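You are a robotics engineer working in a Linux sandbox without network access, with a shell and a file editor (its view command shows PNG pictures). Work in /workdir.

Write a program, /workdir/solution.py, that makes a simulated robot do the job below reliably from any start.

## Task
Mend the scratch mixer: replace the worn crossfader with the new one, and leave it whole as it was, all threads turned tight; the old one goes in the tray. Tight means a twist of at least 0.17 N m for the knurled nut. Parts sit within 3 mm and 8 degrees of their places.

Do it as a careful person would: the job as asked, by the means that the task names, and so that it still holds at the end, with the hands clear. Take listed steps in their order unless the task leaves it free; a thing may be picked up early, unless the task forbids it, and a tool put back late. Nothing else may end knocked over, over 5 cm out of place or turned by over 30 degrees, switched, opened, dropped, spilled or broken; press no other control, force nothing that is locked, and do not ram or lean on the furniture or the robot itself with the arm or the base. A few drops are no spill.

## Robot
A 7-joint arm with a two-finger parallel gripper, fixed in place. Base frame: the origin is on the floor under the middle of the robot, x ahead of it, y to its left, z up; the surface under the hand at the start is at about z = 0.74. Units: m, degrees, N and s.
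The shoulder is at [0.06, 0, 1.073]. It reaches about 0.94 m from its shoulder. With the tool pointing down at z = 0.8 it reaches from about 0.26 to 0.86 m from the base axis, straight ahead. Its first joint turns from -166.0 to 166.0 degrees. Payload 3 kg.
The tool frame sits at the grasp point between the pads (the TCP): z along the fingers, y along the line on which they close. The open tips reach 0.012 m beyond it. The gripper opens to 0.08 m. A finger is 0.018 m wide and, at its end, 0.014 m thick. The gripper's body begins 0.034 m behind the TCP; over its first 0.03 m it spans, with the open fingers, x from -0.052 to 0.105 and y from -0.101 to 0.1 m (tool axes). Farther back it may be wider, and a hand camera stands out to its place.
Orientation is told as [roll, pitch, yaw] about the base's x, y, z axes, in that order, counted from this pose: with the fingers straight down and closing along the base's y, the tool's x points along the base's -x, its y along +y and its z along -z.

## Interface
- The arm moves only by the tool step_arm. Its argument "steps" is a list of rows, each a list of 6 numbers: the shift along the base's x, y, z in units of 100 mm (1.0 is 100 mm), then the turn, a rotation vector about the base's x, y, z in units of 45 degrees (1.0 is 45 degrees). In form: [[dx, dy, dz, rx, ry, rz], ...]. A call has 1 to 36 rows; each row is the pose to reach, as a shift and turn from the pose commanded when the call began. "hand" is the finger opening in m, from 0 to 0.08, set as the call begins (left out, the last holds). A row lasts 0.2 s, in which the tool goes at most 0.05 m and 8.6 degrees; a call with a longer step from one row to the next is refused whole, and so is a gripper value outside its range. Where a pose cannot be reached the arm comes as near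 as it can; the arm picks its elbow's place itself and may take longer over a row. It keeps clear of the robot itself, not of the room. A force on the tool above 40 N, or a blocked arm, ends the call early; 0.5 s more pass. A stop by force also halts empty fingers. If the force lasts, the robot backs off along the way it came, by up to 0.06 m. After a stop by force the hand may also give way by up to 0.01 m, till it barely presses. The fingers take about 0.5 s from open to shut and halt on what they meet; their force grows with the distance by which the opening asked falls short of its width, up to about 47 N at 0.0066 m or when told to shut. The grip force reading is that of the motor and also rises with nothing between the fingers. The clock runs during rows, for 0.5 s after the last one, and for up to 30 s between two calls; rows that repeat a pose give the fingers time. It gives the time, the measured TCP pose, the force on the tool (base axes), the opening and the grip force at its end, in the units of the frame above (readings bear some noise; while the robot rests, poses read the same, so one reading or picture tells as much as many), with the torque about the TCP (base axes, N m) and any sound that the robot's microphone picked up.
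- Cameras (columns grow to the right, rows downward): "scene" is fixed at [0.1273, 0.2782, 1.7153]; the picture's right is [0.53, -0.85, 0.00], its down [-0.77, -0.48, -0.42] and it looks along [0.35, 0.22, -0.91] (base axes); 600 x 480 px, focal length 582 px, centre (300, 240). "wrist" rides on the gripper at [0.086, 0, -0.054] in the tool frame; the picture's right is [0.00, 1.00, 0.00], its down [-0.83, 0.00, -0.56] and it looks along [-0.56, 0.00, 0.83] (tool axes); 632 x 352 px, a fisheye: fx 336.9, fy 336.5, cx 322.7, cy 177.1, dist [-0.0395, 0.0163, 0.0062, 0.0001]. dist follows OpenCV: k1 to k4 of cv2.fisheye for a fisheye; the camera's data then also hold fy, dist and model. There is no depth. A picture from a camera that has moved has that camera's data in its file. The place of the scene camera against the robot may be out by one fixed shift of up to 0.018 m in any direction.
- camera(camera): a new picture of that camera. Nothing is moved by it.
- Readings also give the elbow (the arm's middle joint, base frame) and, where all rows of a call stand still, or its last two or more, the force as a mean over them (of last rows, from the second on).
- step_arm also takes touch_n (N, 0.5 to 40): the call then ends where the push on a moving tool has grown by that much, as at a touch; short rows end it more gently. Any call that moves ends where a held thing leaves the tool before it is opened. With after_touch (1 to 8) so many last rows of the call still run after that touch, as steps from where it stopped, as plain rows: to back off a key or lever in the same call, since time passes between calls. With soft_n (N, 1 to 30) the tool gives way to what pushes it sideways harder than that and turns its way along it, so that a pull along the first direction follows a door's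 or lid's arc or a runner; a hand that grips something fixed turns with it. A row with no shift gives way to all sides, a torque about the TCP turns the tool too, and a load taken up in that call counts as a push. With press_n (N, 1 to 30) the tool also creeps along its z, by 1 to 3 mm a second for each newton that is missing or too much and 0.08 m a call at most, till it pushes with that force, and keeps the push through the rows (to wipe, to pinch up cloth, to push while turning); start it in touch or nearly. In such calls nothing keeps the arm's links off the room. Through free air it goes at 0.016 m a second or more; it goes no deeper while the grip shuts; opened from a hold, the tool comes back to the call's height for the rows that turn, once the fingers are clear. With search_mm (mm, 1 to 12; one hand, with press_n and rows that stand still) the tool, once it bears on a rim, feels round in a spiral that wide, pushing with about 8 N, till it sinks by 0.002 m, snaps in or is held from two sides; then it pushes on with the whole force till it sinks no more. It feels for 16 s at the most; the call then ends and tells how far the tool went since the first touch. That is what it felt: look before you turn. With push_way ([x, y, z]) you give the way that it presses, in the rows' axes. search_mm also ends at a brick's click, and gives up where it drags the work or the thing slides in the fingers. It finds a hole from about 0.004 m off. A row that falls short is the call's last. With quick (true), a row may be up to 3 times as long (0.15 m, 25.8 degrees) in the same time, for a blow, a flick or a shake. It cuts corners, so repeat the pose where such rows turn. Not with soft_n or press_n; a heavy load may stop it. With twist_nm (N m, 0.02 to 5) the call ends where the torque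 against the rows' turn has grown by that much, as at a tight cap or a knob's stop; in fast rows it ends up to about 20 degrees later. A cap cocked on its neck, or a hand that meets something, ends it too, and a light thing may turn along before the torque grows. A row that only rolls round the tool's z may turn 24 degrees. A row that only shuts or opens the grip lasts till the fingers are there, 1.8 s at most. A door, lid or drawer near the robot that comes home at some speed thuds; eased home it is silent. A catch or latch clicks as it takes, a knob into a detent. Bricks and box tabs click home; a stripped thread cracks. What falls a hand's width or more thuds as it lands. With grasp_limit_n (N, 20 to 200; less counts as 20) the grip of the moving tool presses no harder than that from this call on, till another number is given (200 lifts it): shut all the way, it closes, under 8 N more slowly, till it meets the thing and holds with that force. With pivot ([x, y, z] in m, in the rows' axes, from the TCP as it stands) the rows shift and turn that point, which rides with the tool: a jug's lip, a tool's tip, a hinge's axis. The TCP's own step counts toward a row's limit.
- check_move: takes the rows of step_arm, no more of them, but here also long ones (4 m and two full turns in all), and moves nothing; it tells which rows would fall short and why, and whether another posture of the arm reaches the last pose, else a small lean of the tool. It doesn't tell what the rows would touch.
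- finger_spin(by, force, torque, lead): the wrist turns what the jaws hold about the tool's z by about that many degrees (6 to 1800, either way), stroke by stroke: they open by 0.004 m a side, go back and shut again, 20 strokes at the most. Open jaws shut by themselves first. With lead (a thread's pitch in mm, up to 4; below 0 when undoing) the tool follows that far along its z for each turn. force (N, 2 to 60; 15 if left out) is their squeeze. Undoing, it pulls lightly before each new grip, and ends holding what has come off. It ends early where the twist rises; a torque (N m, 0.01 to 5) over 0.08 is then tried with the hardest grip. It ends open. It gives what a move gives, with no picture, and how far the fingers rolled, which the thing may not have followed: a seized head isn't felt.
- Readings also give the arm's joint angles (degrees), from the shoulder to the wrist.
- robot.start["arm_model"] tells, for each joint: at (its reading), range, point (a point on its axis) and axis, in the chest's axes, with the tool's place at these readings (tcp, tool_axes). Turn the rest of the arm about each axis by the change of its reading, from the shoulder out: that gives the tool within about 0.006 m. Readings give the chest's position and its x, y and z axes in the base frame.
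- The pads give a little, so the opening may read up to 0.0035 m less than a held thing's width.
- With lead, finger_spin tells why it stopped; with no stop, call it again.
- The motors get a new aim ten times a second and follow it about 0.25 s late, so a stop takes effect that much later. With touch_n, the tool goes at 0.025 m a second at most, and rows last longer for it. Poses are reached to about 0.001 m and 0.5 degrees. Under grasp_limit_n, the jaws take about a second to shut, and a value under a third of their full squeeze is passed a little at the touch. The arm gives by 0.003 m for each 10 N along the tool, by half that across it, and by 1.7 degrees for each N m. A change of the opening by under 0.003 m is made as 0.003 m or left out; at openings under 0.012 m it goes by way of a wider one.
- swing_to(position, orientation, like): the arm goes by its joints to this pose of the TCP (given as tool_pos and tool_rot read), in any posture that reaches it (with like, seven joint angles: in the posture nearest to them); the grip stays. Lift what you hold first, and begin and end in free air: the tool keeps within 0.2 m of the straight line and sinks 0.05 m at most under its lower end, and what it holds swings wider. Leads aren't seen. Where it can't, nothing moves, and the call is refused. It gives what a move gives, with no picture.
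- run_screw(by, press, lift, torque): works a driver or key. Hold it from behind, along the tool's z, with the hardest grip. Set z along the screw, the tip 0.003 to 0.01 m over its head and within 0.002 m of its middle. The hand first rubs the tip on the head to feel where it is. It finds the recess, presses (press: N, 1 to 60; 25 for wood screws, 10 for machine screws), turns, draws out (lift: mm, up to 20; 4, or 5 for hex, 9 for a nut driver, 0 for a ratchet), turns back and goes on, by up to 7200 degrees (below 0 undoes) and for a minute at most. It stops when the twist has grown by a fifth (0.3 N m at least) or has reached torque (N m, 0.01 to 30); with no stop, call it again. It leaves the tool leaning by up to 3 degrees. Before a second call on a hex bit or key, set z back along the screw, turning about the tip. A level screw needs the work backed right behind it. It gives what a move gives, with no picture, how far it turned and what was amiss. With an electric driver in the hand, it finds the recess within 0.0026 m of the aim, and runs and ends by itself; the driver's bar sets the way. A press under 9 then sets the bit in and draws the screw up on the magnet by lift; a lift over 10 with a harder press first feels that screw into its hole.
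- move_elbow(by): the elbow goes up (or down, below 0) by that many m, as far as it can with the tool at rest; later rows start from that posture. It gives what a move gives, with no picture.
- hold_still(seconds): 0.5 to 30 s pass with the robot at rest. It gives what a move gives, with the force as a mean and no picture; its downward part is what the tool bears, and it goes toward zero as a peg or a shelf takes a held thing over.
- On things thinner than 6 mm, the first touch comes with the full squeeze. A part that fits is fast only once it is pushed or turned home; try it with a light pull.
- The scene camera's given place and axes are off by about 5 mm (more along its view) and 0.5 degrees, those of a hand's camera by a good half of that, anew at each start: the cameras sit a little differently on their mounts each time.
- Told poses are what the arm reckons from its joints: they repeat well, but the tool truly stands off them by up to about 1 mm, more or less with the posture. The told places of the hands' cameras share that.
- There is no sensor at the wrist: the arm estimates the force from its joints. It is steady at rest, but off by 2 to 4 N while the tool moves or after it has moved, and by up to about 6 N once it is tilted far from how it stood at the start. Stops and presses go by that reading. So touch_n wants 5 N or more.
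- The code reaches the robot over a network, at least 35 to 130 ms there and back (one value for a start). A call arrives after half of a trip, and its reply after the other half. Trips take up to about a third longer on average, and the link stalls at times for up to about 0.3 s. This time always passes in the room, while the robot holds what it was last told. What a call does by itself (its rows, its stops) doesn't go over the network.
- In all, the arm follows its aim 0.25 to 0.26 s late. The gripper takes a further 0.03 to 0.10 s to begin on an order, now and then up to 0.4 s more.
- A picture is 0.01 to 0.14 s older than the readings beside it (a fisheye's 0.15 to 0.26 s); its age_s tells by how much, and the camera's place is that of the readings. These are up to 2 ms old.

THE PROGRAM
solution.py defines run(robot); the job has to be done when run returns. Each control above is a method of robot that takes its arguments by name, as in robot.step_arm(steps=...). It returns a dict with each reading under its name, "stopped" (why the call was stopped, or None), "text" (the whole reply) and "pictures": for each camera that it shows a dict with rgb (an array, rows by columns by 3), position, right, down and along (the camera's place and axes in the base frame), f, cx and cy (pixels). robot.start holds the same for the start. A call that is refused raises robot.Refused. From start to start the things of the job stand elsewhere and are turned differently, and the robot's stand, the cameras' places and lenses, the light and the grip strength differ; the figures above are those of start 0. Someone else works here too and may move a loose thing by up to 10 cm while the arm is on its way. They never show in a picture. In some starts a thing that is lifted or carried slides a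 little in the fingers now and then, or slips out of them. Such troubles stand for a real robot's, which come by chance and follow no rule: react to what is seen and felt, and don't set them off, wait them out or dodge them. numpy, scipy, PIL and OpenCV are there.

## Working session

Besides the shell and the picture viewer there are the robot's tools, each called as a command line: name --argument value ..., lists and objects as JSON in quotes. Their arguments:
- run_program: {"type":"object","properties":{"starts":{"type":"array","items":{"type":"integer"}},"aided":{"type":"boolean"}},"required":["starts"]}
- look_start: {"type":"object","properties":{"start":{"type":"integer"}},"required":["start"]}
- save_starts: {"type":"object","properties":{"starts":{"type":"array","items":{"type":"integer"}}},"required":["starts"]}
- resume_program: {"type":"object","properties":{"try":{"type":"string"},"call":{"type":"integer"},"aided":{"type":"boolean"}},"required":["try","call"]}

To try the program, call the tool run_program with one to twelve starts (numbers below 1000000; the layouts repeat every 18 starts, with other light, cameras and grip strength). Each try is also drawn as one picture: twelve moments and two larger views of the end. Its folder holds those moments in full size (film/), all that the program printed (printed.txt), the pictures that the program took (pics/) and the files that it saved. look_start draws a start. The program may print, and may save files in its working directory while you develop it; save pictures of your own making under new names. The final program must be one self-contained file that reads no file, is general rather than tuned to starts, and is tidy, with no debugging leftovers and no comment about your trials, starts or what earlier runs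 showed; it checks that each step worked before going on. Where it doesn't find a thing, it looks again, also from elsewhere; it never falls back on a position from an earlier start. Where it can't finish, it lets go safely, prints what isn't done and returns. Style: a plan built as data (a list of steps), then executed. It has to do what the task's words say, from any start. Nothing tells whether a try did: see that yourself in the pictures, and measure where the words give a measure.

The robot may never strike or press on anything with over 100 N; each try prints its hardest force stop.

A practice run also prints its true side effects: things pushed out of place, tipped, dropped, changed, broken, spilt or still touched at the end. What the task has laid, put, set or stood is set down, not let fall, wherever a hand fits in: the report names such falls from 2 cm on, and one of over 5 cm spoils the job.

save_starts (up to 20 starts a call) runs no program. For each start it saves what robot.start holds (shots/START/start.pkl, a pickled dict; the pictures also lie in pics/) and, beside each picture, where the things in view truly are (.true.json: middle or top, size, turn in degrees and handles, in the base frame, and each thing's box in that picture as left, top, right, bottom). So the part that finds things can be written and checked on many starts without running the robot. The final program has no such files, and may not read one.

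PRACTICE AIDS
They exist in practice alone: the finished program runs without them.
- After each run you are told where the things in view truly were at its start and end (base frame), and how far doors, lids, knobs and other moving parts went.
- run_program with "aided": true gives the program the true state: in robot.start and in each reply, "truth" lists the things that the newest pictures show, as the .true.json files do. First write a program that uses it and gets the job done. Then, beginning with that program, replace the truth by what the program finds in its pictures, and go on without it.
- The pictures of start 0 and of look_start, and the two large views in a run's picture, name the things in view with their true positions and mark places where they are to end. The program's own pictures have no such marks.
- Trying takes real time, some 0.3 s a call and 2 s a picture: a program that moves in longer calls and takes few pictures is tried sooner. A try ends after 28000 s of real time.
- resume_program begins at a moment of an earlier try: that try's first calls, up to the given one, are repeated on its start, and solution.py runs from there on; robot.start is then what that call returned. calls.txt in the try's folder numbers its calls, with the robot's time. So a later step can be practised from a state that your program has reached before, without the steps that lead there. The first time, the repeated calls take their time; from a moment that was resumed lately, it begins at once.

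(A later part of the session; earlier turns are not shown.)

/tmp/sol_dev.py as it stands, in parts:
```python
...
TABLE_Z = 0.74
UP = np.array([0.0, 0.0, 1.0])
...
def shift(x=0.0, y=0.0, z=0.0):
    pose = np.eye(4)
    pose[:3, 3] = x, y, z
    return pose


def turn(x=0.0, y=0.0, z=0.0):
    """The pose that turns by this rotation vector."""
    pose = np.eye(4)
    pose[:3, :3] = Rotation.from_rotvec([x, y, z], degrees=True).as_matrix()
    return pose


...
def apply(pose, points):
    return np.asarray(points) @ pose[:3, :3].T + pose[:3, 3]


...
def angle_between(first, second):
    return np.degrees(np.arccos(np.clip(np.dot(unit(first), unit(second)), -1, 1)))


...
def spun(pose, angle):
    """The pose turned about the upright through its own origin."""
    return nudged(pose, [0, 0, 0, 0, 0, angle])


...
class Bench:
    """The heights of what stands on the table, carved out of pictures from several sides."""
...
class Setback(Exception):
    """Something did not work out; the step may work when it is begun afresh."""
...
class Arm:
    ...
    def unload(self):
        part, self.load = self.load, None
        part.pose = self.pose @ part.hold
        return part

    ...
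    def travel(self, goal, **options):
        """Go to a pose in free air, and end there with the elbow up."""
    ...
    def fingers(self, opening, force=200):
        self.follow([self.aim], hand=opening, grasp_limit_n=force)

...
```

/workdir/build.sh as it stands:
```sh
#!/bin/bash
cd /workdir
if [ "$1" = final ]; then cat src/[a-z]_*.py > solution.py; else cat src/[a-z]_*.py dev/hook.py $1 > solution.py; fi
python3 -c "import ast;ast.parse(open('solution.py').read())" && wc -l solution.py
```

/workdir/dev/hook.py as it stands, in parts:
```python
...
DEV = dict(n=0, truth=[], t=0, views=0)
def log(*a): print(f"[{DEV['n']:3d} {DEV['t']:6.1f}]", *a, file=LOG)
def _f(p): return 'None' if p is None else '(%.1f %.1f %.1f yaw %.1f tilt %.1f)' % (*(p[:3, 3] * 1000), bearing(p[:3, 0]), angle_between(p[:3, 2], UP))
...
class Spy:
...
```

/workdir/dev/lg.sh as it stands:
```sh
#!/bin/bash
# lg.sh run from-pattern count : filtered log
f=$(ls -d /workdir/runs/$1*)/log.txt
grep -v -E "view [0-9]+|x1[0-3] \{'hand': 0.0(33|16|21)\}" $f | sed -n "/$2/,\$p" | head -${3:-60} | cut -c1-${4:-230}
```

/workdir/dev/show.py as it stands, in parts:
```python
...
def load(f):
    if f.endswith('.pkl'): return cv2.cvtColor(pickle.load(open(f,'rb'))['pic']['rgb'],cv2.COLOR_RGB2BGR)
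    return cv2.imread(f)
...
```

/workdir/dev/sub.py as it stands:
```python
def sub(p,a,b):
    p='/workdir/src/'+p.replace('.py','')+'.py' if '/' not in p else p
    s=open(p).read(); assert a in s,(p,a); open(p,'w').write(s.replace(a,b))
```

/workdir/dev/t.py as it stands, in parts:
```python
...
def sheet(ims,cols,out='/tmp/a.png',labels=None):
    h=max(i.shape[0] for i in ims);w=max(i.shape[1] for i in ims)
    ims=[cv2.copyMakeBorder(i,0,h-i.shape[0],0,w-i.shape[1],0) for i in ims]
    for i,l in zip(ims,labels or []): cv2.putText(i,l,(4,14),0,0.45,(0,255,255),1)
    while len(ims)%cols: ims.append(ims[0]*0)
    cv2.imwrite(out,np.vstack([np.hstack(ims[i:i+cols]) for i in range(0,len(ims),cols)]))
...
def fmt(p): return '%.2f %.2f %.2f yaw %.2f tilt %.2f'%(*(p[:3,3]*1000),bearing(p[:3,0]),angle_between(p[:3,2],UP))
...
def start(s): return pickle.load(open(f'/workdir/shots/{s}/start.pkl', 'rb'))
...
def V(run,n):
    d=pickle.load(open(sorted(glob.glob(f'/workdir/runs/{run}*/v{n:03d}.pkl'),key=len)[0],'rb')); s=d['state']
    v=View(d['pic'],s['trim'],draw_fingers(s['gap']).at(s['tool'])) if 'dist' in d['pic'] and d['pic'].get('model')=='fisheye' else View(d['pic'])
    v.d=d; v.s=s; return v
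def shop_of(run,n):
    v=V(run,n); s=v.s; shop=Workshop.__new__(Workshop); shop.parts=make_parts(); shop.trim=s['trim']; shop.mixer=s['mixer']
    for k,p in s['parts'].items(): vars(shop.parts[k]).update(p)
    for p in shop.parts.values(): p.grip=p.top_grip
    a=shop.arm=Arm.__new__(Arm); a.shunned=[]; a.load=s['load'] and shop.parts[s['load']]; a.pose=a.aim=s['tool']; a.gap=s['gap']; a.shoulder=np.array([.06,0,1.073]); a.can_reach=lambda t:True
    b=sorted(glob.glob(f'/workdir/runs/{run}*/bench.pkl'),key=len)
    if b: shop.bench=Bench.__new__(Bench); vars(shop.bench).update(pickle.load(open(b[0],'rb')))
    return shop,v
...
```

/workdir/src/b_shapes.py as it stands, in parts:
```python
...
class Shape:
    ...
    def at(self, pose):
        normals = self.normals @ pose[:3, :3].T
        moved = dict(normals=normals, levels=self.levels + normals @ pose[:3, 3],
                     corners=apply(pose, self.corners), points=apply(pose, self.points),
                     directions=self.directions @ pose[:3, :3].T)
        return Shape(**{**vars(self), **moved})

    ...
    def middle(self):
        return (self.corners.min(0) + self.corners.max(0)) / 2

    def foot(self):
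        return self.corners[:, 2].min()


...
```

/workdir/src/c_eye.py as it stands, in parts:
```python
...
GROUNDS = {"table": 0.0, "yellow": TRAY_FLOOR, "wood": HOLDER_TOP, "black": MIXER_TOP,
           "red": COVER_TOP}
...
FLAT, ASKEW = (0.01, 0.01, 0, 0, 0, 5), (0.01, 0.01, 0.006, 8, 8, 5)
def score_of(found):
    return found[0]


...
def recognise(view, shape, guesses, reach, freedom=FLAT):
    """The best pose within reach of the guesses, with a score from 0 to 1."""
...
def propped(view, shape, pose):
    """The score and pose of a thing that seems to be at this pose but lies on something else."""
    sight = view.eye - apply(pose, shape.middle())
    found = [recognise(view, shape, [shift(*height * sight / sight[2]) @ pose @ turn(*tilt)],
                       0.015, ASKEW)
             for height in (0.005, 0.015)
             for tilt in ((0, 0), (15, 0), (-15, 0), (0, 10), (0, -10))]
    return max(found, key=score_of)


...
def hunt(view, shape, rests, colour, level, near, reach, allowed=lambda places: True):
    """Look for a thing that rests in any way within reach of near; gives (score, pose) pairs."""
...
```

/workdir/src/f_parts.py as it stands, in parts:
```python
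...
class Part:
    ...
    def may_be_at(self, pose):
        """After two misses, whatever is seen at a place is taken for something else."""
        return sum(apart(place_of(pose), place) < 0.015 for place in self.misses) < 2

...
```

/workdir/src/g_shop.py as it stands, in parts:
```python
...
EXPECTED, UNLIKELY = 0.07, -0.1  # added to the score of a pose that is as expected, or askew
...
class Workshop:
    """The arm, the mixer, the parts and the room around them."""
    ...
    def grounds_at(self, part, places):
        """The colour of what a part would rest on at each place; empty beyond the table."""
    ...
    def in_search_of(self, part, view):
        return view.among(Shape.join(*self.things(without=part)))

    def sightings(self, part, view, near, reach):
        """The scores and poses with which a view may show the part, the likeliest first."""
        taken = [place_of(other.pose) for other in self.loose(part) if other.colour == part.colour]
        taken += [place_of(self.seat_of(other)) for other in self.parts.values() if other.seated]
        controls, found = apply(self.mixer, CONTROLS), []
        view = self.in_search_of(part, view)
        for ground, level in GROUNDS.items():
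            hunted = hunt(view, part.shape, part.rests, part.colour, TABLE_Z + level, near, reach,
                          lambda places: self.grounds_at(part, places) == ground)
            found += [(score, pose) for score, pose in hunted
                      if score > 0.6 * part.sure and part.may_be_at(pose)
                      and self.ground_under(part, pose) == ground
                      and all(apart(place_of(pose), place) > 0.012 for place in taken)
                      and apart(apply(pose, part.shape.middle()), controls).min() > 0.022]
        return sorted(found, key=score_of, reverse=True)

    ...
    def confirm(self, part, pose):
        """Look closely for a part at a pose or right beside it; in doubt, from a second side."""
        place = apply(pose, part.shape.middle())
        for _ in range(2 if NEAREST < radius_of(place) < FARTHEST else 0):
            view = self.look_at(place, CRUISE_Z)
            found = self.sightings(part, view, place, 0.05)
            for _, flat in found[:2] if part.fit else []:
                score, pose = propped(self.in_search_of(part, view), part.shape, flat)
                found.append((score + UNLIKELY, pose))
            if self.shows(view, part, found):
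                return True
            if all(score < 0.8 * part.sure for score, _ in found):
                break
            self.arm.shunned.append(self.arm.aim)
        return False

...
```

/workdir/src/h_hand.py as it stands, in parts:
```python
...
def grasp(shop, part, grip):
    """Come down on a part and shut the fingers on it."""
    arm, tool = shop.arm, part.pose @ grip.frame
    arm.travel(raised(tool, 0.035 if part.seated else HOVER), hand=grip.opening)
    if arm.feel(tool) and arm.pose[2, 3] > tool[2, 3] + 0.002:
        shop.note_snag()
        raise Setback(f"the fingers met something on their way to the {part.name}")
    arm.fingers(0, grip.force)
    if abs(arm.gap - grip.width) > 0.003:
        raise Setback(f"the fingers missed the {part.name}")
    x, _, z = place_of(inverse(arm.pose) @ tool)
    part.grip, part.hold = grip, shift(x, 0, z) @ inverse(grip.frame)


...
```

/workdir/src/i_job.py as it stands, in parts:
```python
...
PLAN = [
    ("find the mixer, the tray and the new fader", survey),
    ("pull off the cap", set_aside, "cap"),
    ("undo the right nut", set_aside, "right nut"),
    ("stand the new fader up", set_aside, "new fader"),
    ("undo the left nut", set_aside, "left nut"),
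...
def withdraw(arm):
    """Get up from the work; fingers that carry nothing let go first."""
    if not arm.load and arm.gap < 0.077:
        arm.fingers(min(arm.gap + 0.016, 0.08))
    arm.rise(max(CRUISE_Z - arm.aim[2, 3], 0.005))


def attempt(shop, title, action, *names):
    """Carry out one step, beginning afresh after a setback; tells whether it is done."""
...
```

View /tmp/a.png

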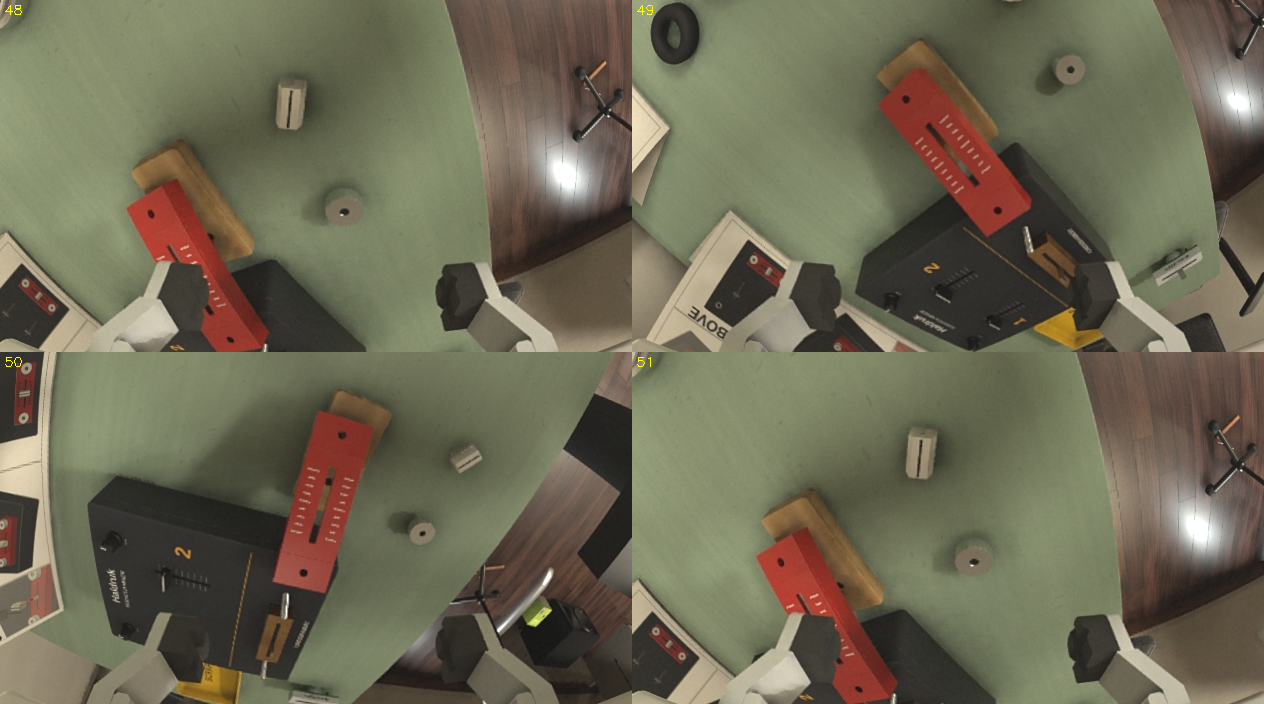

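```bash
cd /workdir; for r in runs/*/; do if [ -f $r/printed.txt ] && ! grep -q "DROP" $r/log.txt 2>/dev/null; then grep -H -E "slipped|has slid|no longer where" $r/printed.txt | sed 's#runs/##; s#/printed.txt##; s#/##'; fi; done | awk -F: '{print $1":"$2":"$3}' | grep -E "^0(2[3-9]|[34])" | cut -c1-120; grep -l "Done:" runs/0{2[3-9],3?,4?}_*/printed.txt | wc -l
```

```text
024_start22:undo the left nut: the left nut slipped out of the fingers
024_start23:do the right nut up tight: the right nut slipped out of the fingers
024_start23:push the cap on: the cap slipped out of the fingers
027_start33:push the cap on: the cap slipped out of the fingers
027_start33:push the cap on: the cap is no longer where it was
027_start34:stand the new fader up: the new fader slipped out of the fingers
027_start34:do the right nut up tight: the right nut slipped out of the fingers
027_start34:do the right nut up tight: the right nut slipped out of the fingers
030_start33:put the cover back: the cover slipped out of the fingers
030_start34:plug in the new fader: the new fader slipped out of the fingers
030_start38:put the cover back: the cover slipped out of the fingers
033_start46:do the left nut up tight: the left nut slipped out of the fingers
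033_start52:stand the new fader up: the new fader slipped out of the fingers
033_start52:put the cover back: the cover is no longer where it was
033_start52:do the right nut up tight: the right nut slipped out of the fingers
033_start54:undo the left nut: the left nut slipped out of the fingers
033_start55:put the cover back: the cover is no longer where it was
035_start58:stand the new fader up: the new fader slipped out of the fingers
038_start69:stand the new fader up: the new fader slipped out of the fingers
038_start69:put the cover back: the cover is no longer where it was
038_start70:put the cover back: the cover is no longer where it was
042_start80:undo the right nut: the right nut slipped out of the fingers
042_start80:undo the right nut: the right nut slipped out of the fingers
042_start80:stand the new fader up: the new fader slipped out of the fingers
042_start82:stand the new fader up: the new fader slipped out of the fingers
042_start82:stand the new fader up: the new fader slipped out of the fingers
042_start83:put the cover back: the cover is no longer where it was
042_start85:push the cap on: the cap slipped out of the fingers
045_start1002:do the right nut up tight: the right nut slipped out of the fingers
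045_start1002:do the right nut up tight: the right nut is no longer where it was
045_start1002:do the right nut up tight: the right nut is no longer where it was
045_start1002:do the right nut up tight: the right nut is no longer where it was
045_start1002:do the right nut up tight: the right nut is no longer where it was
045_start1002:do the right nut up tight: the right nut is no longer where it was
045_start1002:do the right nut up tight: the right nut is no longer where it was
045_start1004:push the cap on: the cap is no longer where it was
045_start1007:stand the new fader up: the new fader slipped out of the fingers
046_start1002:undo the right nut: the right nut slipped out of the fingers
046_start1002:undo the right nut: the right nut slipped out of the fingers
046_start1002:stand the new fader up: the new fader slipped out of the fingers
046_start1002:put the cover back: the cover is no longer where it was
88
```

```bash
cd /workdir; cat > dev/ramp.py <<'E'
exec(open('/workdir/dev/t.py').read())
def climb(view,shape,pose):
    best=(0,pose); hist=[]
    for i in range(4):
        new=propped(view,shape,best[1])
        hist.append('%.2f'%new[0])
        if new[0]<best[0]+0.02: break
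        best=new
    return best,hist
ims=[]
for n in (48,49,50,52,53,54,55):
    shop,v=shop_of('047_start7',n); p=shop.parts['cover']
    vv=shop.in_search_of(p,v); t=time.time()
    found=[]
    for g,level in GROUNDS.items():
        found+=hunt(vv,p.shape,p.rests,'red',TABLE_Z+level,(0.59,0.236),0.1,lambda pl: shop.grounds_at(p,pl)==g)
    found.sort(key=score_of,reverse=True)
    print(n,[('%.2f'%s,fmt(q)) for s,q in found[:3]],'%.1f s'%(time.time()-t))
    for s,q in found[:2]:
        t=time.time(); (sc,po),h=climb(vv,p.shape,q); print('    ',h,np.round(apply(po,p.shape.middle())*1000),fmt(po),'%.1f s'%(time.time()-t))
E
python3 dev/ramp.py
```

```text
48 [('0.32', '605.59 238.01 754.00 yaw 79.32 tilt 0.00'), ('0.30', '574.97 230.79 795.00 yaw 78.92 tilt 0.00'), ('0.27', '617.68 245.39 740.00 yaw 81.09 tilt 0.00')] 0.4 s
     ['0.53', '0.77', '0.77'] [589. 237. 786.] 588.51 240.06 777.26 yaw 95.35 tilt 22.17 0.9 s
     ['0.44', '0.77', '0.77'] [589. 237. 786.] 588.37 239.98 777.31 yaw 95.27 tilt 22.08 0.8 s
49 [('0.33', '582.72 229.86 795.00 yaw 87.08 tilt 0.00'), ('0.31', '595.47 238.49 754.00 yaw 89.61 tilt 0.00'), ('0.27', '600.34 242.21 740.00 yaw 93.13 tilt 0.00')] 0.4 s
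     ['0.80', '0.80'] [589. 237. 786.] 589.08 240.16 777.74 yaw 95.52 tilt 22.47 0.7 s
     ['0.80', '0.80'] [589. 237. 786.] 589.11 240.24 777.53 yaw 95.50 tilt 22.40 0.7 s
50 [('0.36', '587.65 237.60 754.00 yaw 96.56 tilt 0.00'), ('0.30', '585.87 245.46 740.00 yaw 96.71 tilt 0.00'), ('0.30', '585.87 245.46 740.00 yaw 96.71 tilt 0.00')] 0.4 s
     ['0.79', '0.79'] [589. 237. 786.] 588.20 240.26 777.25 yaw 95.37 tilt 22.35 0.7 s
     ['0.64', '0.79', '0.79'] [589. 237. 786.] 588.25 240.22 777.34 yaw 95.37 tilt 22.34 1.0 s
52 [('0.48', '573.36 229.83 795.00 yaw 78.34 tilt 0.00'), ('0.43', '606.68 235.84 754.00 yaw 76.43 tilt 0.00'), ('0.38', '619.20 239.06 740.00 yaw 75.38 tilt 0.00')] 0.4 s
     ['0.73', '0.75'] [587. 236. 786.] 587.06 239.31 778.05 yaw 95.32 tilt 22.41 0.7 s
     ['0.73', '0.75'] [590. 237. 784.] 589.29 239.98 775.59 yaw 94.72 tilt 21.71 0.7 s
53 [('0.32', '631.28 236.96 740.00 yaw 70.08 tilt 0.00'), ('0.30', '617.87 243.63 754.00 yaw 70.89 tilt 0.00'), ('0.29', '569.29 232.99 795.00 yaw 70.64 tilt 0.00')] 0.4 s
     ['0.51', '0.90', '0.90'] [589. 237. 787.] 589.07 240.32 778.18 yaw 95.39 tilt 22.45 1.0 s
     ['0.90', '0.90'] [589. 237. 786.] 589.20 240.35 778.10 yaw 95.27 tilt 22.36 0.6 s
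54 [('0.51', '616.27 234.57 754.00 yaw 67.92 tilt 0.00'), ('0.48', '633.81 235.60 740.00 yaw 67.57 tilt 0.00'), ('0.41', '568.87 239.54 795.00 yaw 68.91 tilt 0.00')] 0.4 s
     ['0.70', '0.72', '0.72'] [588. 237. 786.] 587.46 240.01 778.06 yaw 95.60 tilt 22.58 1.0 s
     ['0.65', '0.71', '0.72'] [591. 236. 784.] 590.71 239.83 775.27 yaw 94.94 tilt 22.09 1.0 s
55 [] 0.0 s
```

```bash
cd /workdir; python3 - <<'E'
exec(open('/workdir/dev/sub.py').read())
sub('c_eye','''    sight = view.eye - apply(pose, shape.middle())
    found = [recognise(view, shape, [shift(*height * sight / sight[2]) @ pose @ turn(*tilt)],
                       0.015, ASKEW)
             for height in (0.005, 0.015)
             for tilt in ((0, 0), (15, 0), (-15, 0), (0, 10), (0, -10))]
    return max(found, key=score_of)
''','''    best = (0.0, pose)
    for _ in range(3):
        before, pose = best
        sight = view.eye - apply(pose, shape.middle())
        guesses = [shift(*height * sight / sight[2]) @ pose @ turn(*tilt)
                   for height in (0.005, 0.015)
                   for tilt in ((0, 0), (15, 0), (-15, 0), (0, 10), (0, -10))]
        best = max([best] + [recognise(view, shape, [guess], 0.015, ASKEW) for guess in guesses],
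                   key=score_of)
        if score_of(best) < before + 0.02:
            break
    return best
''')
sub('g_shop','''if score > 0.6 * part.sure and part.may_be_at(pose)''','''if score > 0.5 * part.sure and part.may_be_at(pose)''')
E
cat > dev/onedge.py <<'E'

# ---- dev: let parts fall on the mixer's edge once
_park = park
DONE = {'cap', 'right nut', 'left nut'}
def park(shop):
    arm, part = shop.arm, shop.arm.load
    if part.name in DONE: return _park(shop)
    DONE.add(part.name)
    rng = DEV.setdefault('rng', np.random.default_rng(int(abs(shop.mixer[:2, 3] @ [1e5, 1e7]))))
    place = apply(shop.mixer, (0.095 + rng.uniform(0.0, .03 if part.name == 'cover' else 0.02), rng.uniform(-.02, .05), 0.075))
    tool = spun(arm.pose, rng.uniform(-50, 50))
    now = tool @ part.hold
    goal = shift(*(place - part.shape.at(now).middle())[:2], place[2] + rng.uniform(0.01, 0.03) - part.shape.at(now).foot()) @ tool
    arm.travel(goal)
    log('>>>>> DROP', part.name, _f(arm.pose @ part.hold))
    arm.unload(); arm.fingers(min(0.08, part.grip.width + 0.02))
    raise Setback('dropped ' + part.name)
PLAN[:] = PLAN[:6]
ATTEMPTS = 5
E
./build.sh dev/onedge.py
```

```text
1786 solution.py
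```

run_program --starts '[0,5,9,13,14]'

```text
start 0: the program ran to its end; ended at 576 s after 373 calls; force stops 0; side effects: none; picture: runs/048_start0/film.png
truly, at the start (base frame, m): scratch mixer middle [0.443, 0.406, 0.781], turned -101.0 degrees; fader cover middle [0.369, 0.42, 0.804], turned -101.0 degrees; fader cap middle [0.369, 0.42, 0.824], turned -101.0 degrees; new crossfader middle [0.658, 0.228, 0.751], turned 13.0 degrees; knurled nut middle [0.378, 0.47, 0.82], turned -101.0 degrees; knurled nut middle [0.359, 0.37, 0.82], turned -101.0 degrees; worn crossfader middle [0.369, 0.42, 0.805], turned -101.0 degrees; scrap tray top [0.471, 0.618, 0.744], turned -100.0 degrees; speaker driver middle [0.435, -0.01, 0.748], turned -90.0 degrees; grille cap middle [0.53, -0.01, 0.75], turned -90.0 degrees; spare part holder middle [0.485, 0.21, 0.747], turned -90.0 degrees; felt ring middle [0.435, -0.09, 0.749], turned -90.0 degrees; scratch mixer channel two gain knob middle [0.512, 0.328, 0.803], turned to 0.0 degrees (shut -140.0, open 140.0); scratch mixer channel two fader middle [0.465, 0.361, 0.801], slid to 0.036 (shut 0.0, open 0.045); ear pad middle [0.625, -0.015, 0.749], turned -90.0 degrees; ear cup middle [0.555, -0.141, 0.753], turned -90.0 degrees
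truly, at the end (base frame, m): scratch mixer middle [0.443, 0.406, 0.781], turned -101.0 degrees; fader cover middle [0.377, 0.261, 0.776], turned -101.0 degrees; fader cap middle [0.454, 0.109, 0.749], turned -30.0 degrees; new crossfader middle [0.594, 0.168, 0.765], turned 170.0 degrees; knurled nut middle [0.374, 0.242, 0.75], turned -147.0 degrees; knurled nut middle [0.594, 0.17, 0.748], turned -136.0 degrees; worn crossfader middle [0.368, 0.421, 0.805], turned -101.0 degrees; scrap tray top [0.471, 0.618, 0.744], turned -100.0 degrees; felt ring middle [0.435, -0.09, 0.749], turned -90.0 degrees; end cap middle [0.364, -0.33, 0.76], turned -90.0 degrees; foam grip middle [0.42, -0.33, 0.76], turned -177.0 degrees; speaker driver middle [0.435, -0.01, 0.748], turned -90.0 degrees; handle parts holder middle [0.42, -0.33, 0.748], turned -90.0 degrees; handle stem middle [0.476, -0.328, 0.757], turned -25.0 degrees; ear cup middle [0.555, -0.141, 0.753], turned -90.0 degrees; grille cap middle [0.53, -0.01, 0.75], turned -90.0 degrees
truly, parts that move: scratch mixer channel two gain knob turns from -140 (shut) to 140 (open) degrees: 0 at the start, 0 to 0 on the way, 0 at the end; scratch mixer channel two fader slides from 0 (shut) to 45 (open) mm: 36 at the start, 36 to 36 on the way, 36 at the end; scratch mixer channel one fader slides from 0 (shut) to 45 (open) mm: 36 at the start, 36 to 36 on the way, 36 at the end; scratch mixer channel one gain knob turns from -140 (shut) to 140 (open) degrees: 0 at the start, 0 to 0 on the way, 0 at the end
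stand the new fader up: dropped new fader
stand the new fader up: the new fader is not to be found
untwist 170 [-138.1, -29.0, 148.0, 127.8, 30.5, 30.5, 61.1]
lift off the cover: dropped cover
lift off the cover: the cover is not to be found
lift off the cover: the cover is not to be found
lift off the cover: the cover is not to be found
lift off the cover: the cover is not to be found
Not done: lift off the cover
t=576 calls=373 cpu=92

start 5: the program ran to its end; ended at 318 s after 184 calls; force stops 0; side effects: none; picture: runs/048_start5/film.png
truly, at the start (base frame, m): scratch mixer middle [0.583, 0.288, 0.781], turned -89.0 degrees; fader cover middle [0.507, 0.286, 0.804], turned -89.0 degrees; fader cap middle [0.507, 0.286, 0.824], turned -89.0 degrees; new crossfader middle [0.486, 0.094, 0.751], turned 109.0 degrees; knurled nut middle [0.506, 0.337, 0.82], turned -89.0 degrees; knurled nut middle [0.508, 0.235, 0.82], turned -89.0 degrees; worn crossfader middle [0.507, 0.286, 0.805], turned -89.0 degrees; scrap tray top [0.59, 0.522, 0.744], turned -90.0 degrees; scratch mixer channel two fader middle [0.613, 0.249, 0.801], slid to 0.036 (shut 0.0, open 0.045); spare part holder middle [0.585, 0.11, 0.747], turned -90.0 degrees; scratch mixer channel one fader middle [0.611, 0.329, 0.801], slid to 0.036 (shut 0.0, open 0.045); scratch mixer channel two gain knob middle [0.666, 0.226, 0.803], turned to 0.0 degrees (shut -140.0, open 140.0); scratch mixer channel one gain knob middle [0.663, 0.354, 0.803], turned to 0.0 degrees (shut -140.0, open 140.0); speaker driver middle [0.535, -0.11, 0.748], turned -90.0 degrees
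truly, at the end (base frame, m): scratch mixer middle [0.582, 0.288, 0.781], turned -89.0 degrees; fader cover middle [0.506, 0.286, 0.804], turned -89.0 degrees; fader cap middle [0.519, -0.013, 0.749], turned -45.0 degrees; new crossfader middle [0.538, 0.103, 0.755], turned -105.0 degrees; knurled nut middle [0.505, 0.337, 0.82], turned -89.0 degrees; knurled nut middle [0.458, 0.028, 0.748], turned -88.0 degrees; worn crossfader middle [0.506, 0.286, 0.805], turned -89.0 degrees; scrap tray top [0.59, 0.522, 0.744], turned -90.0 degrees; spare part holder middle [0.594, 0.109, 0.747], turned -87.0 degrees; scratch mixer channel two fader middle [0.612, 0.248, 0.801], slid to 0.036 (shut 0.0, open 0.045); scratch mixer channel two gain knob middle [0.666, 0.226, 0.803], turned to -0.0 degrees (shut -140.0, open 140.0); speaker driver middle [0.535, -0.11, 0.748], turned -90.0 degrees; scratch mixer channel one fader middle [0.611, 0.328, 0.801], slid to 0.036 (shut 0.0, open 0.045); grille cap middle [0.63, -0.11, 0.75], turned -90.0 degrees; scratch mixer channel one gain knob middle [0.663, 0.354, 0.803], turned to -0.0 degrees (shut -140.0, open 140.0); ear pad middle [0.725, -0.115, 0.749], turned -90.0 degrees
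truly, parts that move: scratch mixer channel two fader slides from 0 (shut) to 45 (open) mm: 36 at the start, 36 to 36 on the way, 36 at the end; scratch mixer channel one fader slides from 0 (shut) to 45 (open) mm: 36 at the start, 36 to 36 on the way, 36 at the end; scratch mixer channel two gain knob turns from -140 (shut) to 140 (open) degrees: 0 at the start, 0 to 0 on the way, -0 at the end; scratch mixer channel one gain knob turns from -140 (shut) to 140 (open) degrees: 0 at the start, 0 to 0 on the way, -0 at the end
untwist 20 [55.3, -4.9, -70.9, 117.5, -5.0, 64.3, -138.2]
stand the new fader up: dropped new fader
stand the new fader up: the fingers met something on their way to the new fader
stand the new fader up: the fingers met something on their way to the new fader
stand the new fader up: the new fader is not to be found
stand the new fader up: the fingers met something on their way to the new fader
Not done: stand the new fader up; undo the left nut; lift off the cover
t=318 calls=184 cpu=65

start 9: the program ran to its end; ended at 396 s after 217 calls; force stops 1, the hardest at 40 N; side effects: none; picture: runs/048_start9/film.png
truly, at the start (base frame, m): scratch mixer middle [0.623, 0.301, 0.781], turned -110.0 degrees; fader cover middle [0.551, 0.327, 0.804], turned -110.0 degrees; fader cap middle [0.551, 0.327, 0.824], turned -110.0 degrees; new crossfader middle [0.737, 0.008, 0.751], turned -70.0 degrees; knurled nut middle [0.569, 0.375, 0.82], turned -110.0 degrees; knurled nut middle [0.534, 0.279, 0.82], turned -110.0 degrees; worn crossfader middle [0.551, 0.327, 0.805], turned -110.0 degrees; scrap tray top [0.663, 0.53, 0.744], turned -97.0 degrees
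truly, at the end (base frame, m): scratch mixer middle [0.622, 0.301, 0.781], turned -110.0 degrees; fader cover middle [0.754, 0.013, 0.749], turned 60.0 degrees; fader cap middle [0.534, 0.114, 0.749], turned -45.0 degrees; new crossfader middle [0.533, 0.033, 0.765], turned 170.0 degrees; knurled nut middle [0.653, -0.006, 0.748], turned -166.0 degrees; knurled nut middle [0.533, 0.034, 0.748], turned -16.0 degrees; worn crossfader middle [0.551, 0.327, 0.805], turned -110.0 degrees; scrap tray top [0.663, 0.53, 0.744], turned -97.0 degrees; ear pad middle [0.775, -0.115, 0.749], turned -90.0 degrees; grille cap middle [0.68, -0.11, 0.75], turned -90.0 degrees; spare part holder middle [0.635, 0.11, 0.747], turned -90.0 degrees; scratch mixer channel two gain knob middle [0.678, 0.213, 0.803], turned to -0.0 degrees (shut -140.0, open 140.0); speaker driver middle [0.585, -0.11, 0.748], turned -90.0 degrees; scratch mixer channel two fader middle [0.637, 0.254, 0.801], slid to 0.036 (shut 0.0, open 0.045); felt ring middle [0.585, -0.19, 0.749], turned -90.0 degrees; scratch mixer channel one gain knob middle [0.721, 0.334, 0.803], turned to -0.0 degrees (shut -140.0, open 140.0)
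truly, parts that move: scratch mixer channel one fader slides from 0 (shut) to 45 (open) mm: 36 at the start, 36 to 36 on the way, 36 at the end; scratch mixer channel two fader slides from 0 (shut) to 45 (open) mm: 36 at the start, 36 to 36 on the way, 36 at the end; scratch mixer channel one gain knob turns from -140 (shut) to 140 (open) degrees: 0 at the start, 0 to 0 on the way, -0 at the end; scratch mixer channel two gain knob turns from -140 (shut) to 140 (open) degrees: 0 at the start, 0 to 0 on the way, -0 at the end
stand the new fader up: dropped new fader
lift off the cover: dropped cover
Done: the new fader is in, the mixer is whole and the worn fader is in the tray.
t=396 calls=217 cpu=37

start 13: the program ran to its end; ended at 477 s after 297 calls; force stops 0; side effects: none; picture: runs/048_start13/film.png
truly, at the start (base frame, m): scratch mixer middle [0.676, 0.358, 0.781], turned -84.0 degrees; fader cover middle [0.6, 0.35, 0.804], turned -84.0 degrees; fader cap middle [0.6, 0.35, 0.824], turned -84.0 degrees; new crossfader middle [0.68, 0.113, 0.751], turned 26.0 degrees; knurled nut middle [0.595, 0.401, 0.82], turned -84.0 degrees; knurled nut middle [0.605, 0.3, 0.82], turned -84.0 degrees; worn crossfader middle [0.6, 0.35, 0.805], turned -84.0 degrees; scrap tray top [0.64, 0.564, 0.744], turned -86.0 degrees; scratch mixer channel one fader middle [0.701, 0.401, 0.801], slid to 0.036 (shut 0.0, open 0.045); scratch mixer channel two fader middle [0.709, 0.321, 0.801], slid to 0.036 (shut 0.0, open 0.045)
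truly, at the end (base frame, m): scratch mixer middle [0.675, 0.357, 0.781], turned -84.0 degrees; fader cover middle [0.632, 0.179, 0.756], turned -25.0 degrees; fader cap middle [0.536, 0.191, 0.749], turned -30.0 degrees; new crossfader middle [0.556, 0.112, 0.765], turned 11.0 degrees; knurled nut middle [0.638, 0.166, 0.748], turned -89.0 degrees; knurled nut middle [0.556, 0.112, 0.748], turned -85.0 degrees; worn crossfader middle [0.599, 0.35, 0.805], turned -84.0 degrees; scrap tray top [0.64, 0.564, 0.744], turned -86.0 degrees; end cap middle [0.514, -0.38, 0.76], turned -90.0 degrees
truly, parts that move: scratch mixer channel one fader slides from 0 (shut) to 45 (open) mm: 36 at the start, 36 to 36 on the way, 36 at the end; scratch mixer channel two fader slides from 0 (shut) to 45 (open) mm: 36 at the start, 36 to 36 on the way, 36 at the end; scratch mixer channel two gain knob turns from -140 (shut) to 140 (open) degrees: 0 at the start, 0 to 0 on the way, -0 at the end; scratch mixer channel one gain knob turns from -140 (shut) to 140 (open) degrees: 0 at the start, 0 to 0 on the way, -0 at the end
stand the new fader up: dropped new fader
lift off the cover: dropped cover
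lift off the cover: the cover is not to be found
lift off the cover: the cover is not to be found
lift off the cover: the cover is not to be found
lift off the cover: the cover is not to be found
Not done: lift off the cover
t=477 calls=297 cpu=50

start 14: the program ran to its end; ended at 346 s after 195 calls; force stops 0; side effects: none; picture: runs/048_start14/film.png
truly, at the start (base frame, m): scratch mixer middle [0.631, 0.406, 0.781], turned -82.0 degrees; fader cover middle [0.556, 0.396, 0.804], turned -82.0 degrees; fader cap middle [0.556, 0.396, 0.824], turned -82.0 degrees; new crossfader middle [0.635, 0.124, 0.751], turned 91.0 degrees; knurled nut middle [0.549, 0.446, 0.82], turned -82.0 degrees; knurled nut middle [0.563, 0.345, 0.82], turned -82.0 degrees; worn crossfader middle [0.556, 0.396, 0.805], turned -82.0 degrees; scrap tray top [0.548, 0.631, 0.744], turned -94.0 degrees
truly, at the end (base frame, m): scratch mixer middle [0.63, 0.406, 0.781], turned -82.0 degrees; fader cover middle [0.673, 0.112, 0.749], turned -165.0 degrees; fader cap middle [0.476, 0.262, 0.749], turned -60.0 degrees; new crossfader middle [0.477, 0.181, 0.765], turned -80.0 degrees; knurled nut middle [0.676, 0.202, 0.748], turned -119.0 degrees; worn crossfader middle [0.555, 0.395, 0.805], turned -82.0 degrees; scrap tray top [0.548, 0.631, 0.744], turned -94.0 degrees; grille cap middle [0.63, -0.01, 0.75], turned -90.0 degrees; ear pad middle [0.725, -0.015, 0.749], turned -90.0 degrees; spare part holder middle [0.586, 0.209, 0.747], turned -91.0 degrees; speaker driver middle [0.535, -0.01, 0.748], turned -90.0 degrees; ear cup middle [0.655, -0.141, 0.753], turned -90.0 degrees; felt ring middle [0.535, -0.09, 0.749], turned -90.0 degrees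; scratch mixer channel two gain knob middle [0.72, 0.354, 0.803], turned to 0.0 degrees (shut -140.0, open 140.0); scratch mixer channel two fader middle [0.665, 0.371, 0.801], slid to 0.036 (shut 0.0, open 0.045); scratch mixer channel one fader middle [0.654, 0.45, 0.801], slid to 0.036 (shut 0.0, open 0.045)
truly, parts that move: scratch mixer channel two fader slides from 0 (shut) to 45 (open) mm: 36 at the start, 36 to 36 on the way, 36 at the end; scratch mixer channel one fader slides from 0 (shut) to 45 (open) mm: 36 at the start, 36 to 36 on the way, 36 at the end; scratch mixer channel two gain knob turns from -140 (shut) to 140 (open) degrees: 0 at the start, 0 to 0 on the way, 0 at the end; scratch mixer channel one gain knob turns from -140 (shut) to 140 (open) degrees: 0 at the start, 0 to 0 on the way, 0 at the end
stand the new fader up: dropped new fader
lift off the cover: dropped cover
Done: the new fader is in, the mixer is whole and the worn fader is in the tray.
t=345 calls=195 cpu=39
```

```bash
cd /workdir; cat > dev/after.py <<'E'
import sys
exec(open('/workdir/dev/t.py').read())
import re
ims=[];labs=[]
for a in sys.argv[1:]:
    run,pat,idx=a.split(':')
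    log=open(f'/workdir/runs/{run}/log.txt').read().split(pat,1)[1]
    ns=[int(x) for x in re.findall(r'view (\d+)',log)]
    for i in idx.split(','):
        n=ns[int(i)]; v=V(run,n); ims.append(np.uint8(np.clip((v.rgb-2)*200/np.percentile(v.rgb,99),0,255))[...,::-1].copy()); labs.append(f'{run} {n}')
sheet(ims,2,labels=labs)
E
python3 dev/after.py "048_start0:DROP cover:0,1" "048_start13:DROP cover:0,1" "048_start5:DROP new:1,-2"; for s in 0 13; do dev/lg.sh 048_start$s/ "DROP cover" 60 200 2>/dev/null| grep -E "sightings|shows|DROP" | head -7; done;  dev/lg.sh 048_start5 "DROP new" 400 230 | grep -E "shows new fader True|SETBACK|DROP|TOUCH"
```

```text
/workdir/runs/048_start0/log.txt:[250  449.0] >>>>> DROP cover (387.5 313.2 844.4 yaw -96.7 tilt 0.2)
/workdir/runs/048_start0/log.txt:[256  452.6] sightings cover []
/workdir/runs/048_start0/log.txt:[256  452.6] shows cover False 0.07 [] (387.5 313.2 844.4 yaw -96.7 tilt 0.2) 
/workdir/runs/048_start0/log.txt:[259  454.3] sightings cover [('0.29', '(382.4 286.0 740.0 yaw 79.2 tilt 0.0)')]
/workdir/runs/048_start0/log.txt:[262  456.1] sightings cover []
/workdir/runs/048_start0/log.txt:[262  456.1] shows cover False 0.06 [] (387.5 313.2 844.4 yaw -96.7 tilt 0.2) 
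/workdir/runs/048_start0/log.txt:[265  458.0] sightings cover []
/workdir/runs/048_start13/log.txt:[183  346.1] >>>>> DROP cover (614.0 229.3 828.5 yaw -57.4 tilt 0.1)
/workdir/runs/048_start13/log.txt:[189  351.3] sightings cover []
/workdir/runs/048_start13/log.txt:[189  351.3] shows cover False 0.00 [] (614.0 229.3 828.5 yaw -57.4 tilt 0.1) 
/workdir/runs/048_start13/log.txt:[192  353.2] sightings cover [('0.36', '(632.7 179.7 740.0 yaw 155.2 tilt 0.0)')]
/workdir/runs/048_start13/log.txt:[195  355.4] sightings cover []
/workdir/runs/048_start13/log.txt:[195  355.4] shows cover False 0.00 [] (614.0 229.3 828.5 yaw -57.4 tilt 0.1) 
/workdir/runs/048_start13/log.txt:[198  357.9] sightings cover [('0.27', '(631.9 179.1 740.0 yaw 155.7 tilt 0.0)')]
[ 99  185.9] >>>>> DROP new fader (533.8 186.0 846.0 yaw 69.0 tilt 90.4)
[100  186.8] !!!!! SETBACK dropped new fader
[105  190.4] shows new fader True 0.29 ['0.57', '0.49'] (530.7 104.7 748.0 yaw 75.2 tilt 47.0) 
[108  194.4] shows new fader True 0.63 [] (530.6 104.6 748.0 yaw 75.2 tilt 47.0) 
[110  199.7]    x19 {'touch_n': 7} [530.6, 85.0, 766.3] [-0.1, 0.0, 75.3] F [-1.7, 2.4, 3.3] gap 44.9 J 11 25 0 139 0 15 -65 stopped in row 18: TOUCH
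[110  199.7] !!!!! SETBACK the fingers met something on their way to the new fader
[115  204.6] shows new fader True 0.67 ['0.67', '0.55'] (530.4 104.7 748.0 yaw 75.6 tilt 47.0) 
[118  209.3] shows new fader True 0.63 [] (530.9 104.9 748.0 yaw 75.3 tilt 47.0) 
[120  214.8]    x19 {'touch_n': 7} [531.8, 85.5, 765.9] [0.3, 0.2, -104.7] F [-0.8, 0.7, 0.4] gap 44.9 J 26 26 -12 138 21 16 99 stopped in row 18: TOUCH
[120  214.8] !!!!! SETBACK the fingers met something on their way to the new fader
[172  296.5] !!!!! SETBACK the new fader is not to be found
[176  302.4] shows new fader True 0.69 ['0.69', '0.59'] (530.6 104.5 748.0 yaw 75.4 tilt 47.0) 
[181  310.4] shows new fader True 0.76 [] (530.6 104.4 748.0 yaw 75.3 tilt 47.0) 
[183  316.1]    x19 {'touch_n': 7} [535.6, 103.3, 761.0] [0.0, 0.2, 165.5] F [-0.5, 3.0, 2.7] gap 79.9 J -1 27 10 137 -17 16 -140 stopped in row 19: TOUCH
[183  316.1] !!!!! SETBACK the fingers met something on their way to the new fader
```

View /tmp/a.png

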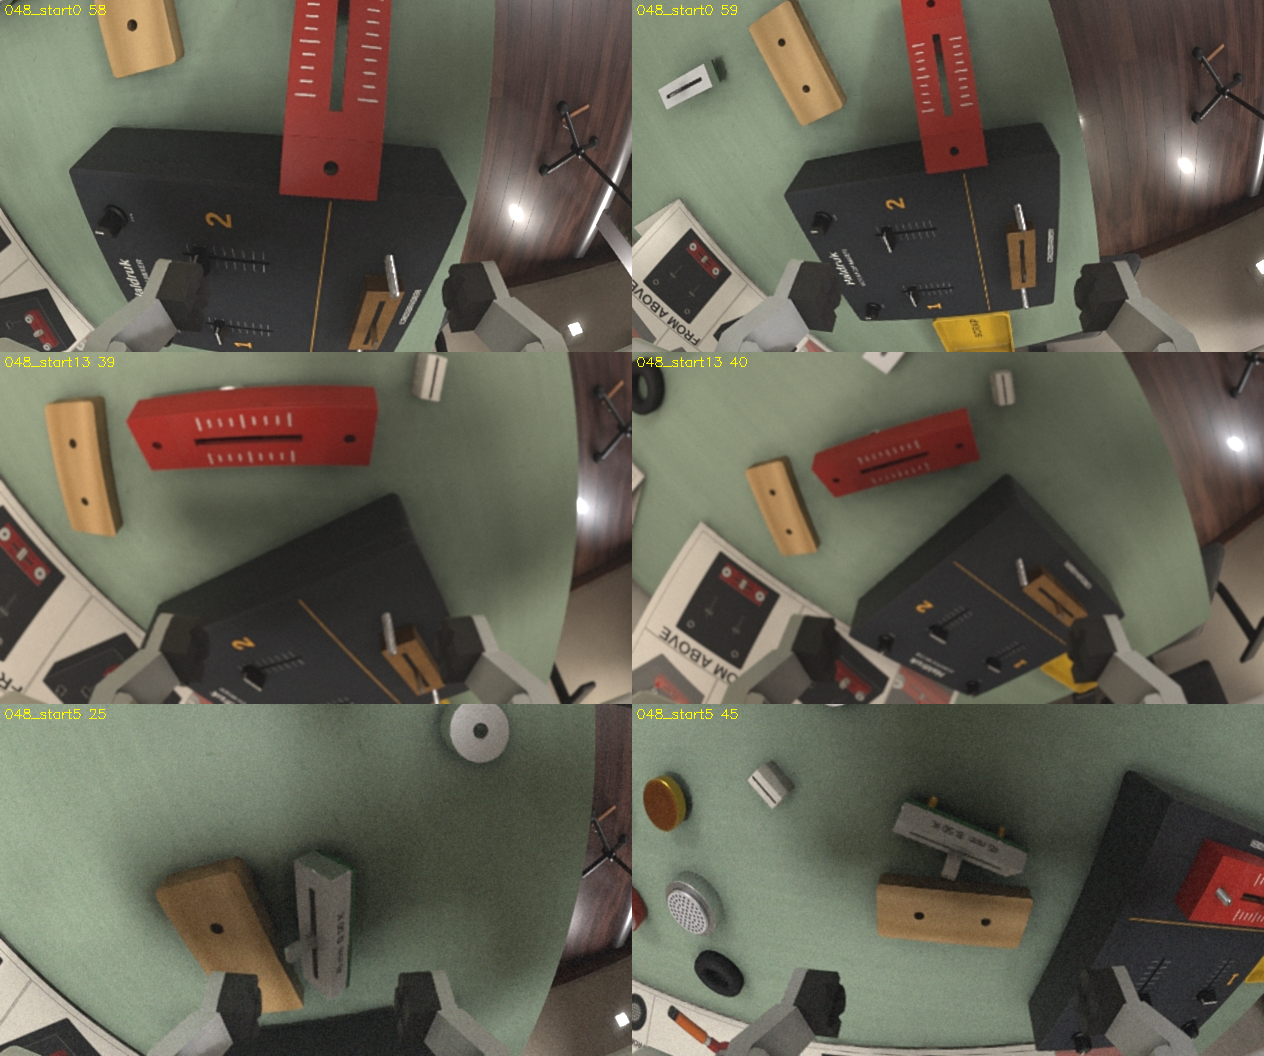

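```bash
cd /workdir; python3 - <<'E'
exec(open('/workdir/dev/sub.py').read())
sub('g_shop','''if score > 0.5 * part.sure and part.may_be_at(pose)''','''if score > 0.4 * part.sure and part.may_be_at(pose)''')
sub('g_shop','''            for _, flat in found[:2] if part.fit else []:
                score, pose = propped(self.in_search_of(part, view), part.shape, flat)
                found.append((score + UNLIKELY, pose))
''','''            for _, guess in (found[:2] or [(0, pose)]) if part.fit else []:
                score, askew = propped(self.in_search_of(part, view), part.shape, guess)
                found.append((score + UNLIKELY, askew))
''')
sub('h_hand','''arm.pose[2, 3] > tool[2, 3] + 0.002:''','''arm.pose[2, 3] > tool[2, 3] + 0.005:''')
E
cat > dev/offl.py <<'E'
import sys
exec(open('/workdir/dev/t.py').read())
for run,name,near,ns in (('048_start0','cover',(.377,.261),range(58,68)),('048_start13','cover',(.632,.179),range(39,47))):
  for n in ns:
    shop,v=shop_of(run,n); p=shop.parts[name]
    f=shop.sightings(p,v,near,0.1)
    r=[propped(shop.in_search_of(p,v),p.shape,q) for s,q in f[:2]]
    print(run,n,['%.2f'%s for s,q in f],[('%.2f'%s,np.round(apply(q,p.shape.middle())*1000).tolist(),round(angle_between(q[:3,2],UP))) for s,q in r])
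E
python3 dev/offl.py; grep -n -A3 "DROP" runs/048_start{0,13,5}/log.txt | grep -E "DROP|SETBACK" | cut -c1-120
```

```text
048_start0 58 [] []
048_start0 59 ['0.29'] [('0.77', [377.0, 261.0, 776.0], 26)]
048_start0 60 [] []
048_start0 61 ['0.36'] [('0.81', [378.0, 262.0, 776.0], 26)]
048_start0 62 ['0.42'] [('0.72', [378.0, 259.0, 776.0], 25)]
048_start0 63 ['0.23'] [('0.85', [378.0, 262.0, 776.0], 26)]
048_start0 64 ['0.43'] [('0.71', [377.0, 260.0, 778.0], 26)]
048_start0 65 [] []
048_start0 66 ['0.45', '0.44'] [('0.82', [376.0, 257.0, 777.0], 24), ('0.82', [376.0, 257.0, 776.0], 24)]
048_start0 67 [] []
048_start13 39 ['0.27'] [('0.79', [632.0, 179.0, 756.0], 25)]
048_start13 40 ['0.36'] [('0.72', [632.0, 179.0, 755.0], 25)]
048_start13 41 [] []
048_start13 42 ['0.27'] [('0.71', [632.0, 179.0, 755.0], 24)]
048_start13 43 ['0.27'] [('0.44', [636.0, 180.0, 750.0], 25)]
048_start13 44 ['0.29', '0.28'] [('0.46', [636.0, 178.0, 751.0], 24), ('0.46', [636.0, 178.0, 750.0], 24)]
048_start13 45 [] []
048_start13 46 [] []
runs/048_start0/log.txt:127:[ 95  182.4] >>>>> DROP new fader (338.2 336.3 855.6 yaw -10.4 tilt 90.3)
runs/048_start0/log.txt-129-[ 96  183.3] !!!!! SETBACK dropped new fader
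runs/048_start0/log.txt:343:[250  449.0] >>>>> DROP cover (387.5 313.2 844.4 yaw -96.7 tilt 0.2)
runs/048_start0/log.txt-345-[251  449.9] !!!!! SETBACK dropped cover
runs/048_start13/log.txt:124:[ 93  181.9] >>>>> DROP new fader (587.5 242.3 850.5 yaw 38.8 tilt 90.4)
runs/048_start13/log.txt-126-[ 94  183.0] !!!!! SETBACK dropped new fader
runs/048_start13/log.txt:240:[183  346.1] >>>>> DROP cover (614.0 229.3 828.5 yaw -57.4 tilt 0.1)
runs/048_start13/log.txt-242-[184  347.2] !!!!! SETBACK dropped cover
runs/048_start5/log.txt:132:[ 99  185.9] >>>>> DROP new fader (533.8 186.0 846.0 yaw 69.0 tilt 90.4)
runs/048_start5/log.txt-134-[100  186.8] !!!!! SETBACK dropped new fader
```

```bash
cd /workdir; cat > dev/res.py <<'E'

# ---- dev: go on from a saved view
CASES = {449.9: ('048_start0', 58, 'lift off the cover', 1), 347.2: ('048_start13', 39, 'lift off the cover', 1), 186.8: ('048_start5', 24, 'stand the new fader up', 1)}
def run(robot):
    RUN, VIEW, STEP, COUNT = CASES[min(CASES, key=lambda t: abs(t - robot.start['time_s']))]
    robot.start.setdefault("arm_model", {"point": [[0.06, 0, 0]] * 2})
    shop = Workshop(Spy(robot))
    s = pickle.load(open(f'/workdir/runs/{RUN}/v{VIEW:03d}.pkl', 'rb'))['state']
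    shop.trim, shop.mixer = s['trim'], s['mixer']
    for k, p in s['parts'].items(): vars(shop.parts[k]).update(p); shop.parts[k].grip = shop.parts[k].top_grip
    shop.bench = Bench.__new__(Bench); vars(shop.bench).update(pickle.load(open(f'/workdir/runs/{RUN}/bench.pkl', 'rb')))
    pickle.dump(vars(shop.bench), open('bench.pkl', 'wb'))
    i = [p[0] for p in PLAN].index(STEP)
    withdraw(shop.arm)
    for step in PLAN[i:i + COUNT]:
        try: print(step[0], attempt(shop, *step))
        except Exception: print(traceback.format_exc()[-700:])
E
./build.sh dev/res.py; dev/lg.sh 048_start5 "DROP new" 1 >/dev/null; grep -A8 "DROP new" runs/048_start5/log.txt | grep view
```

```text
1784 solution.py
[105  190.4]    view 24 wrist
```

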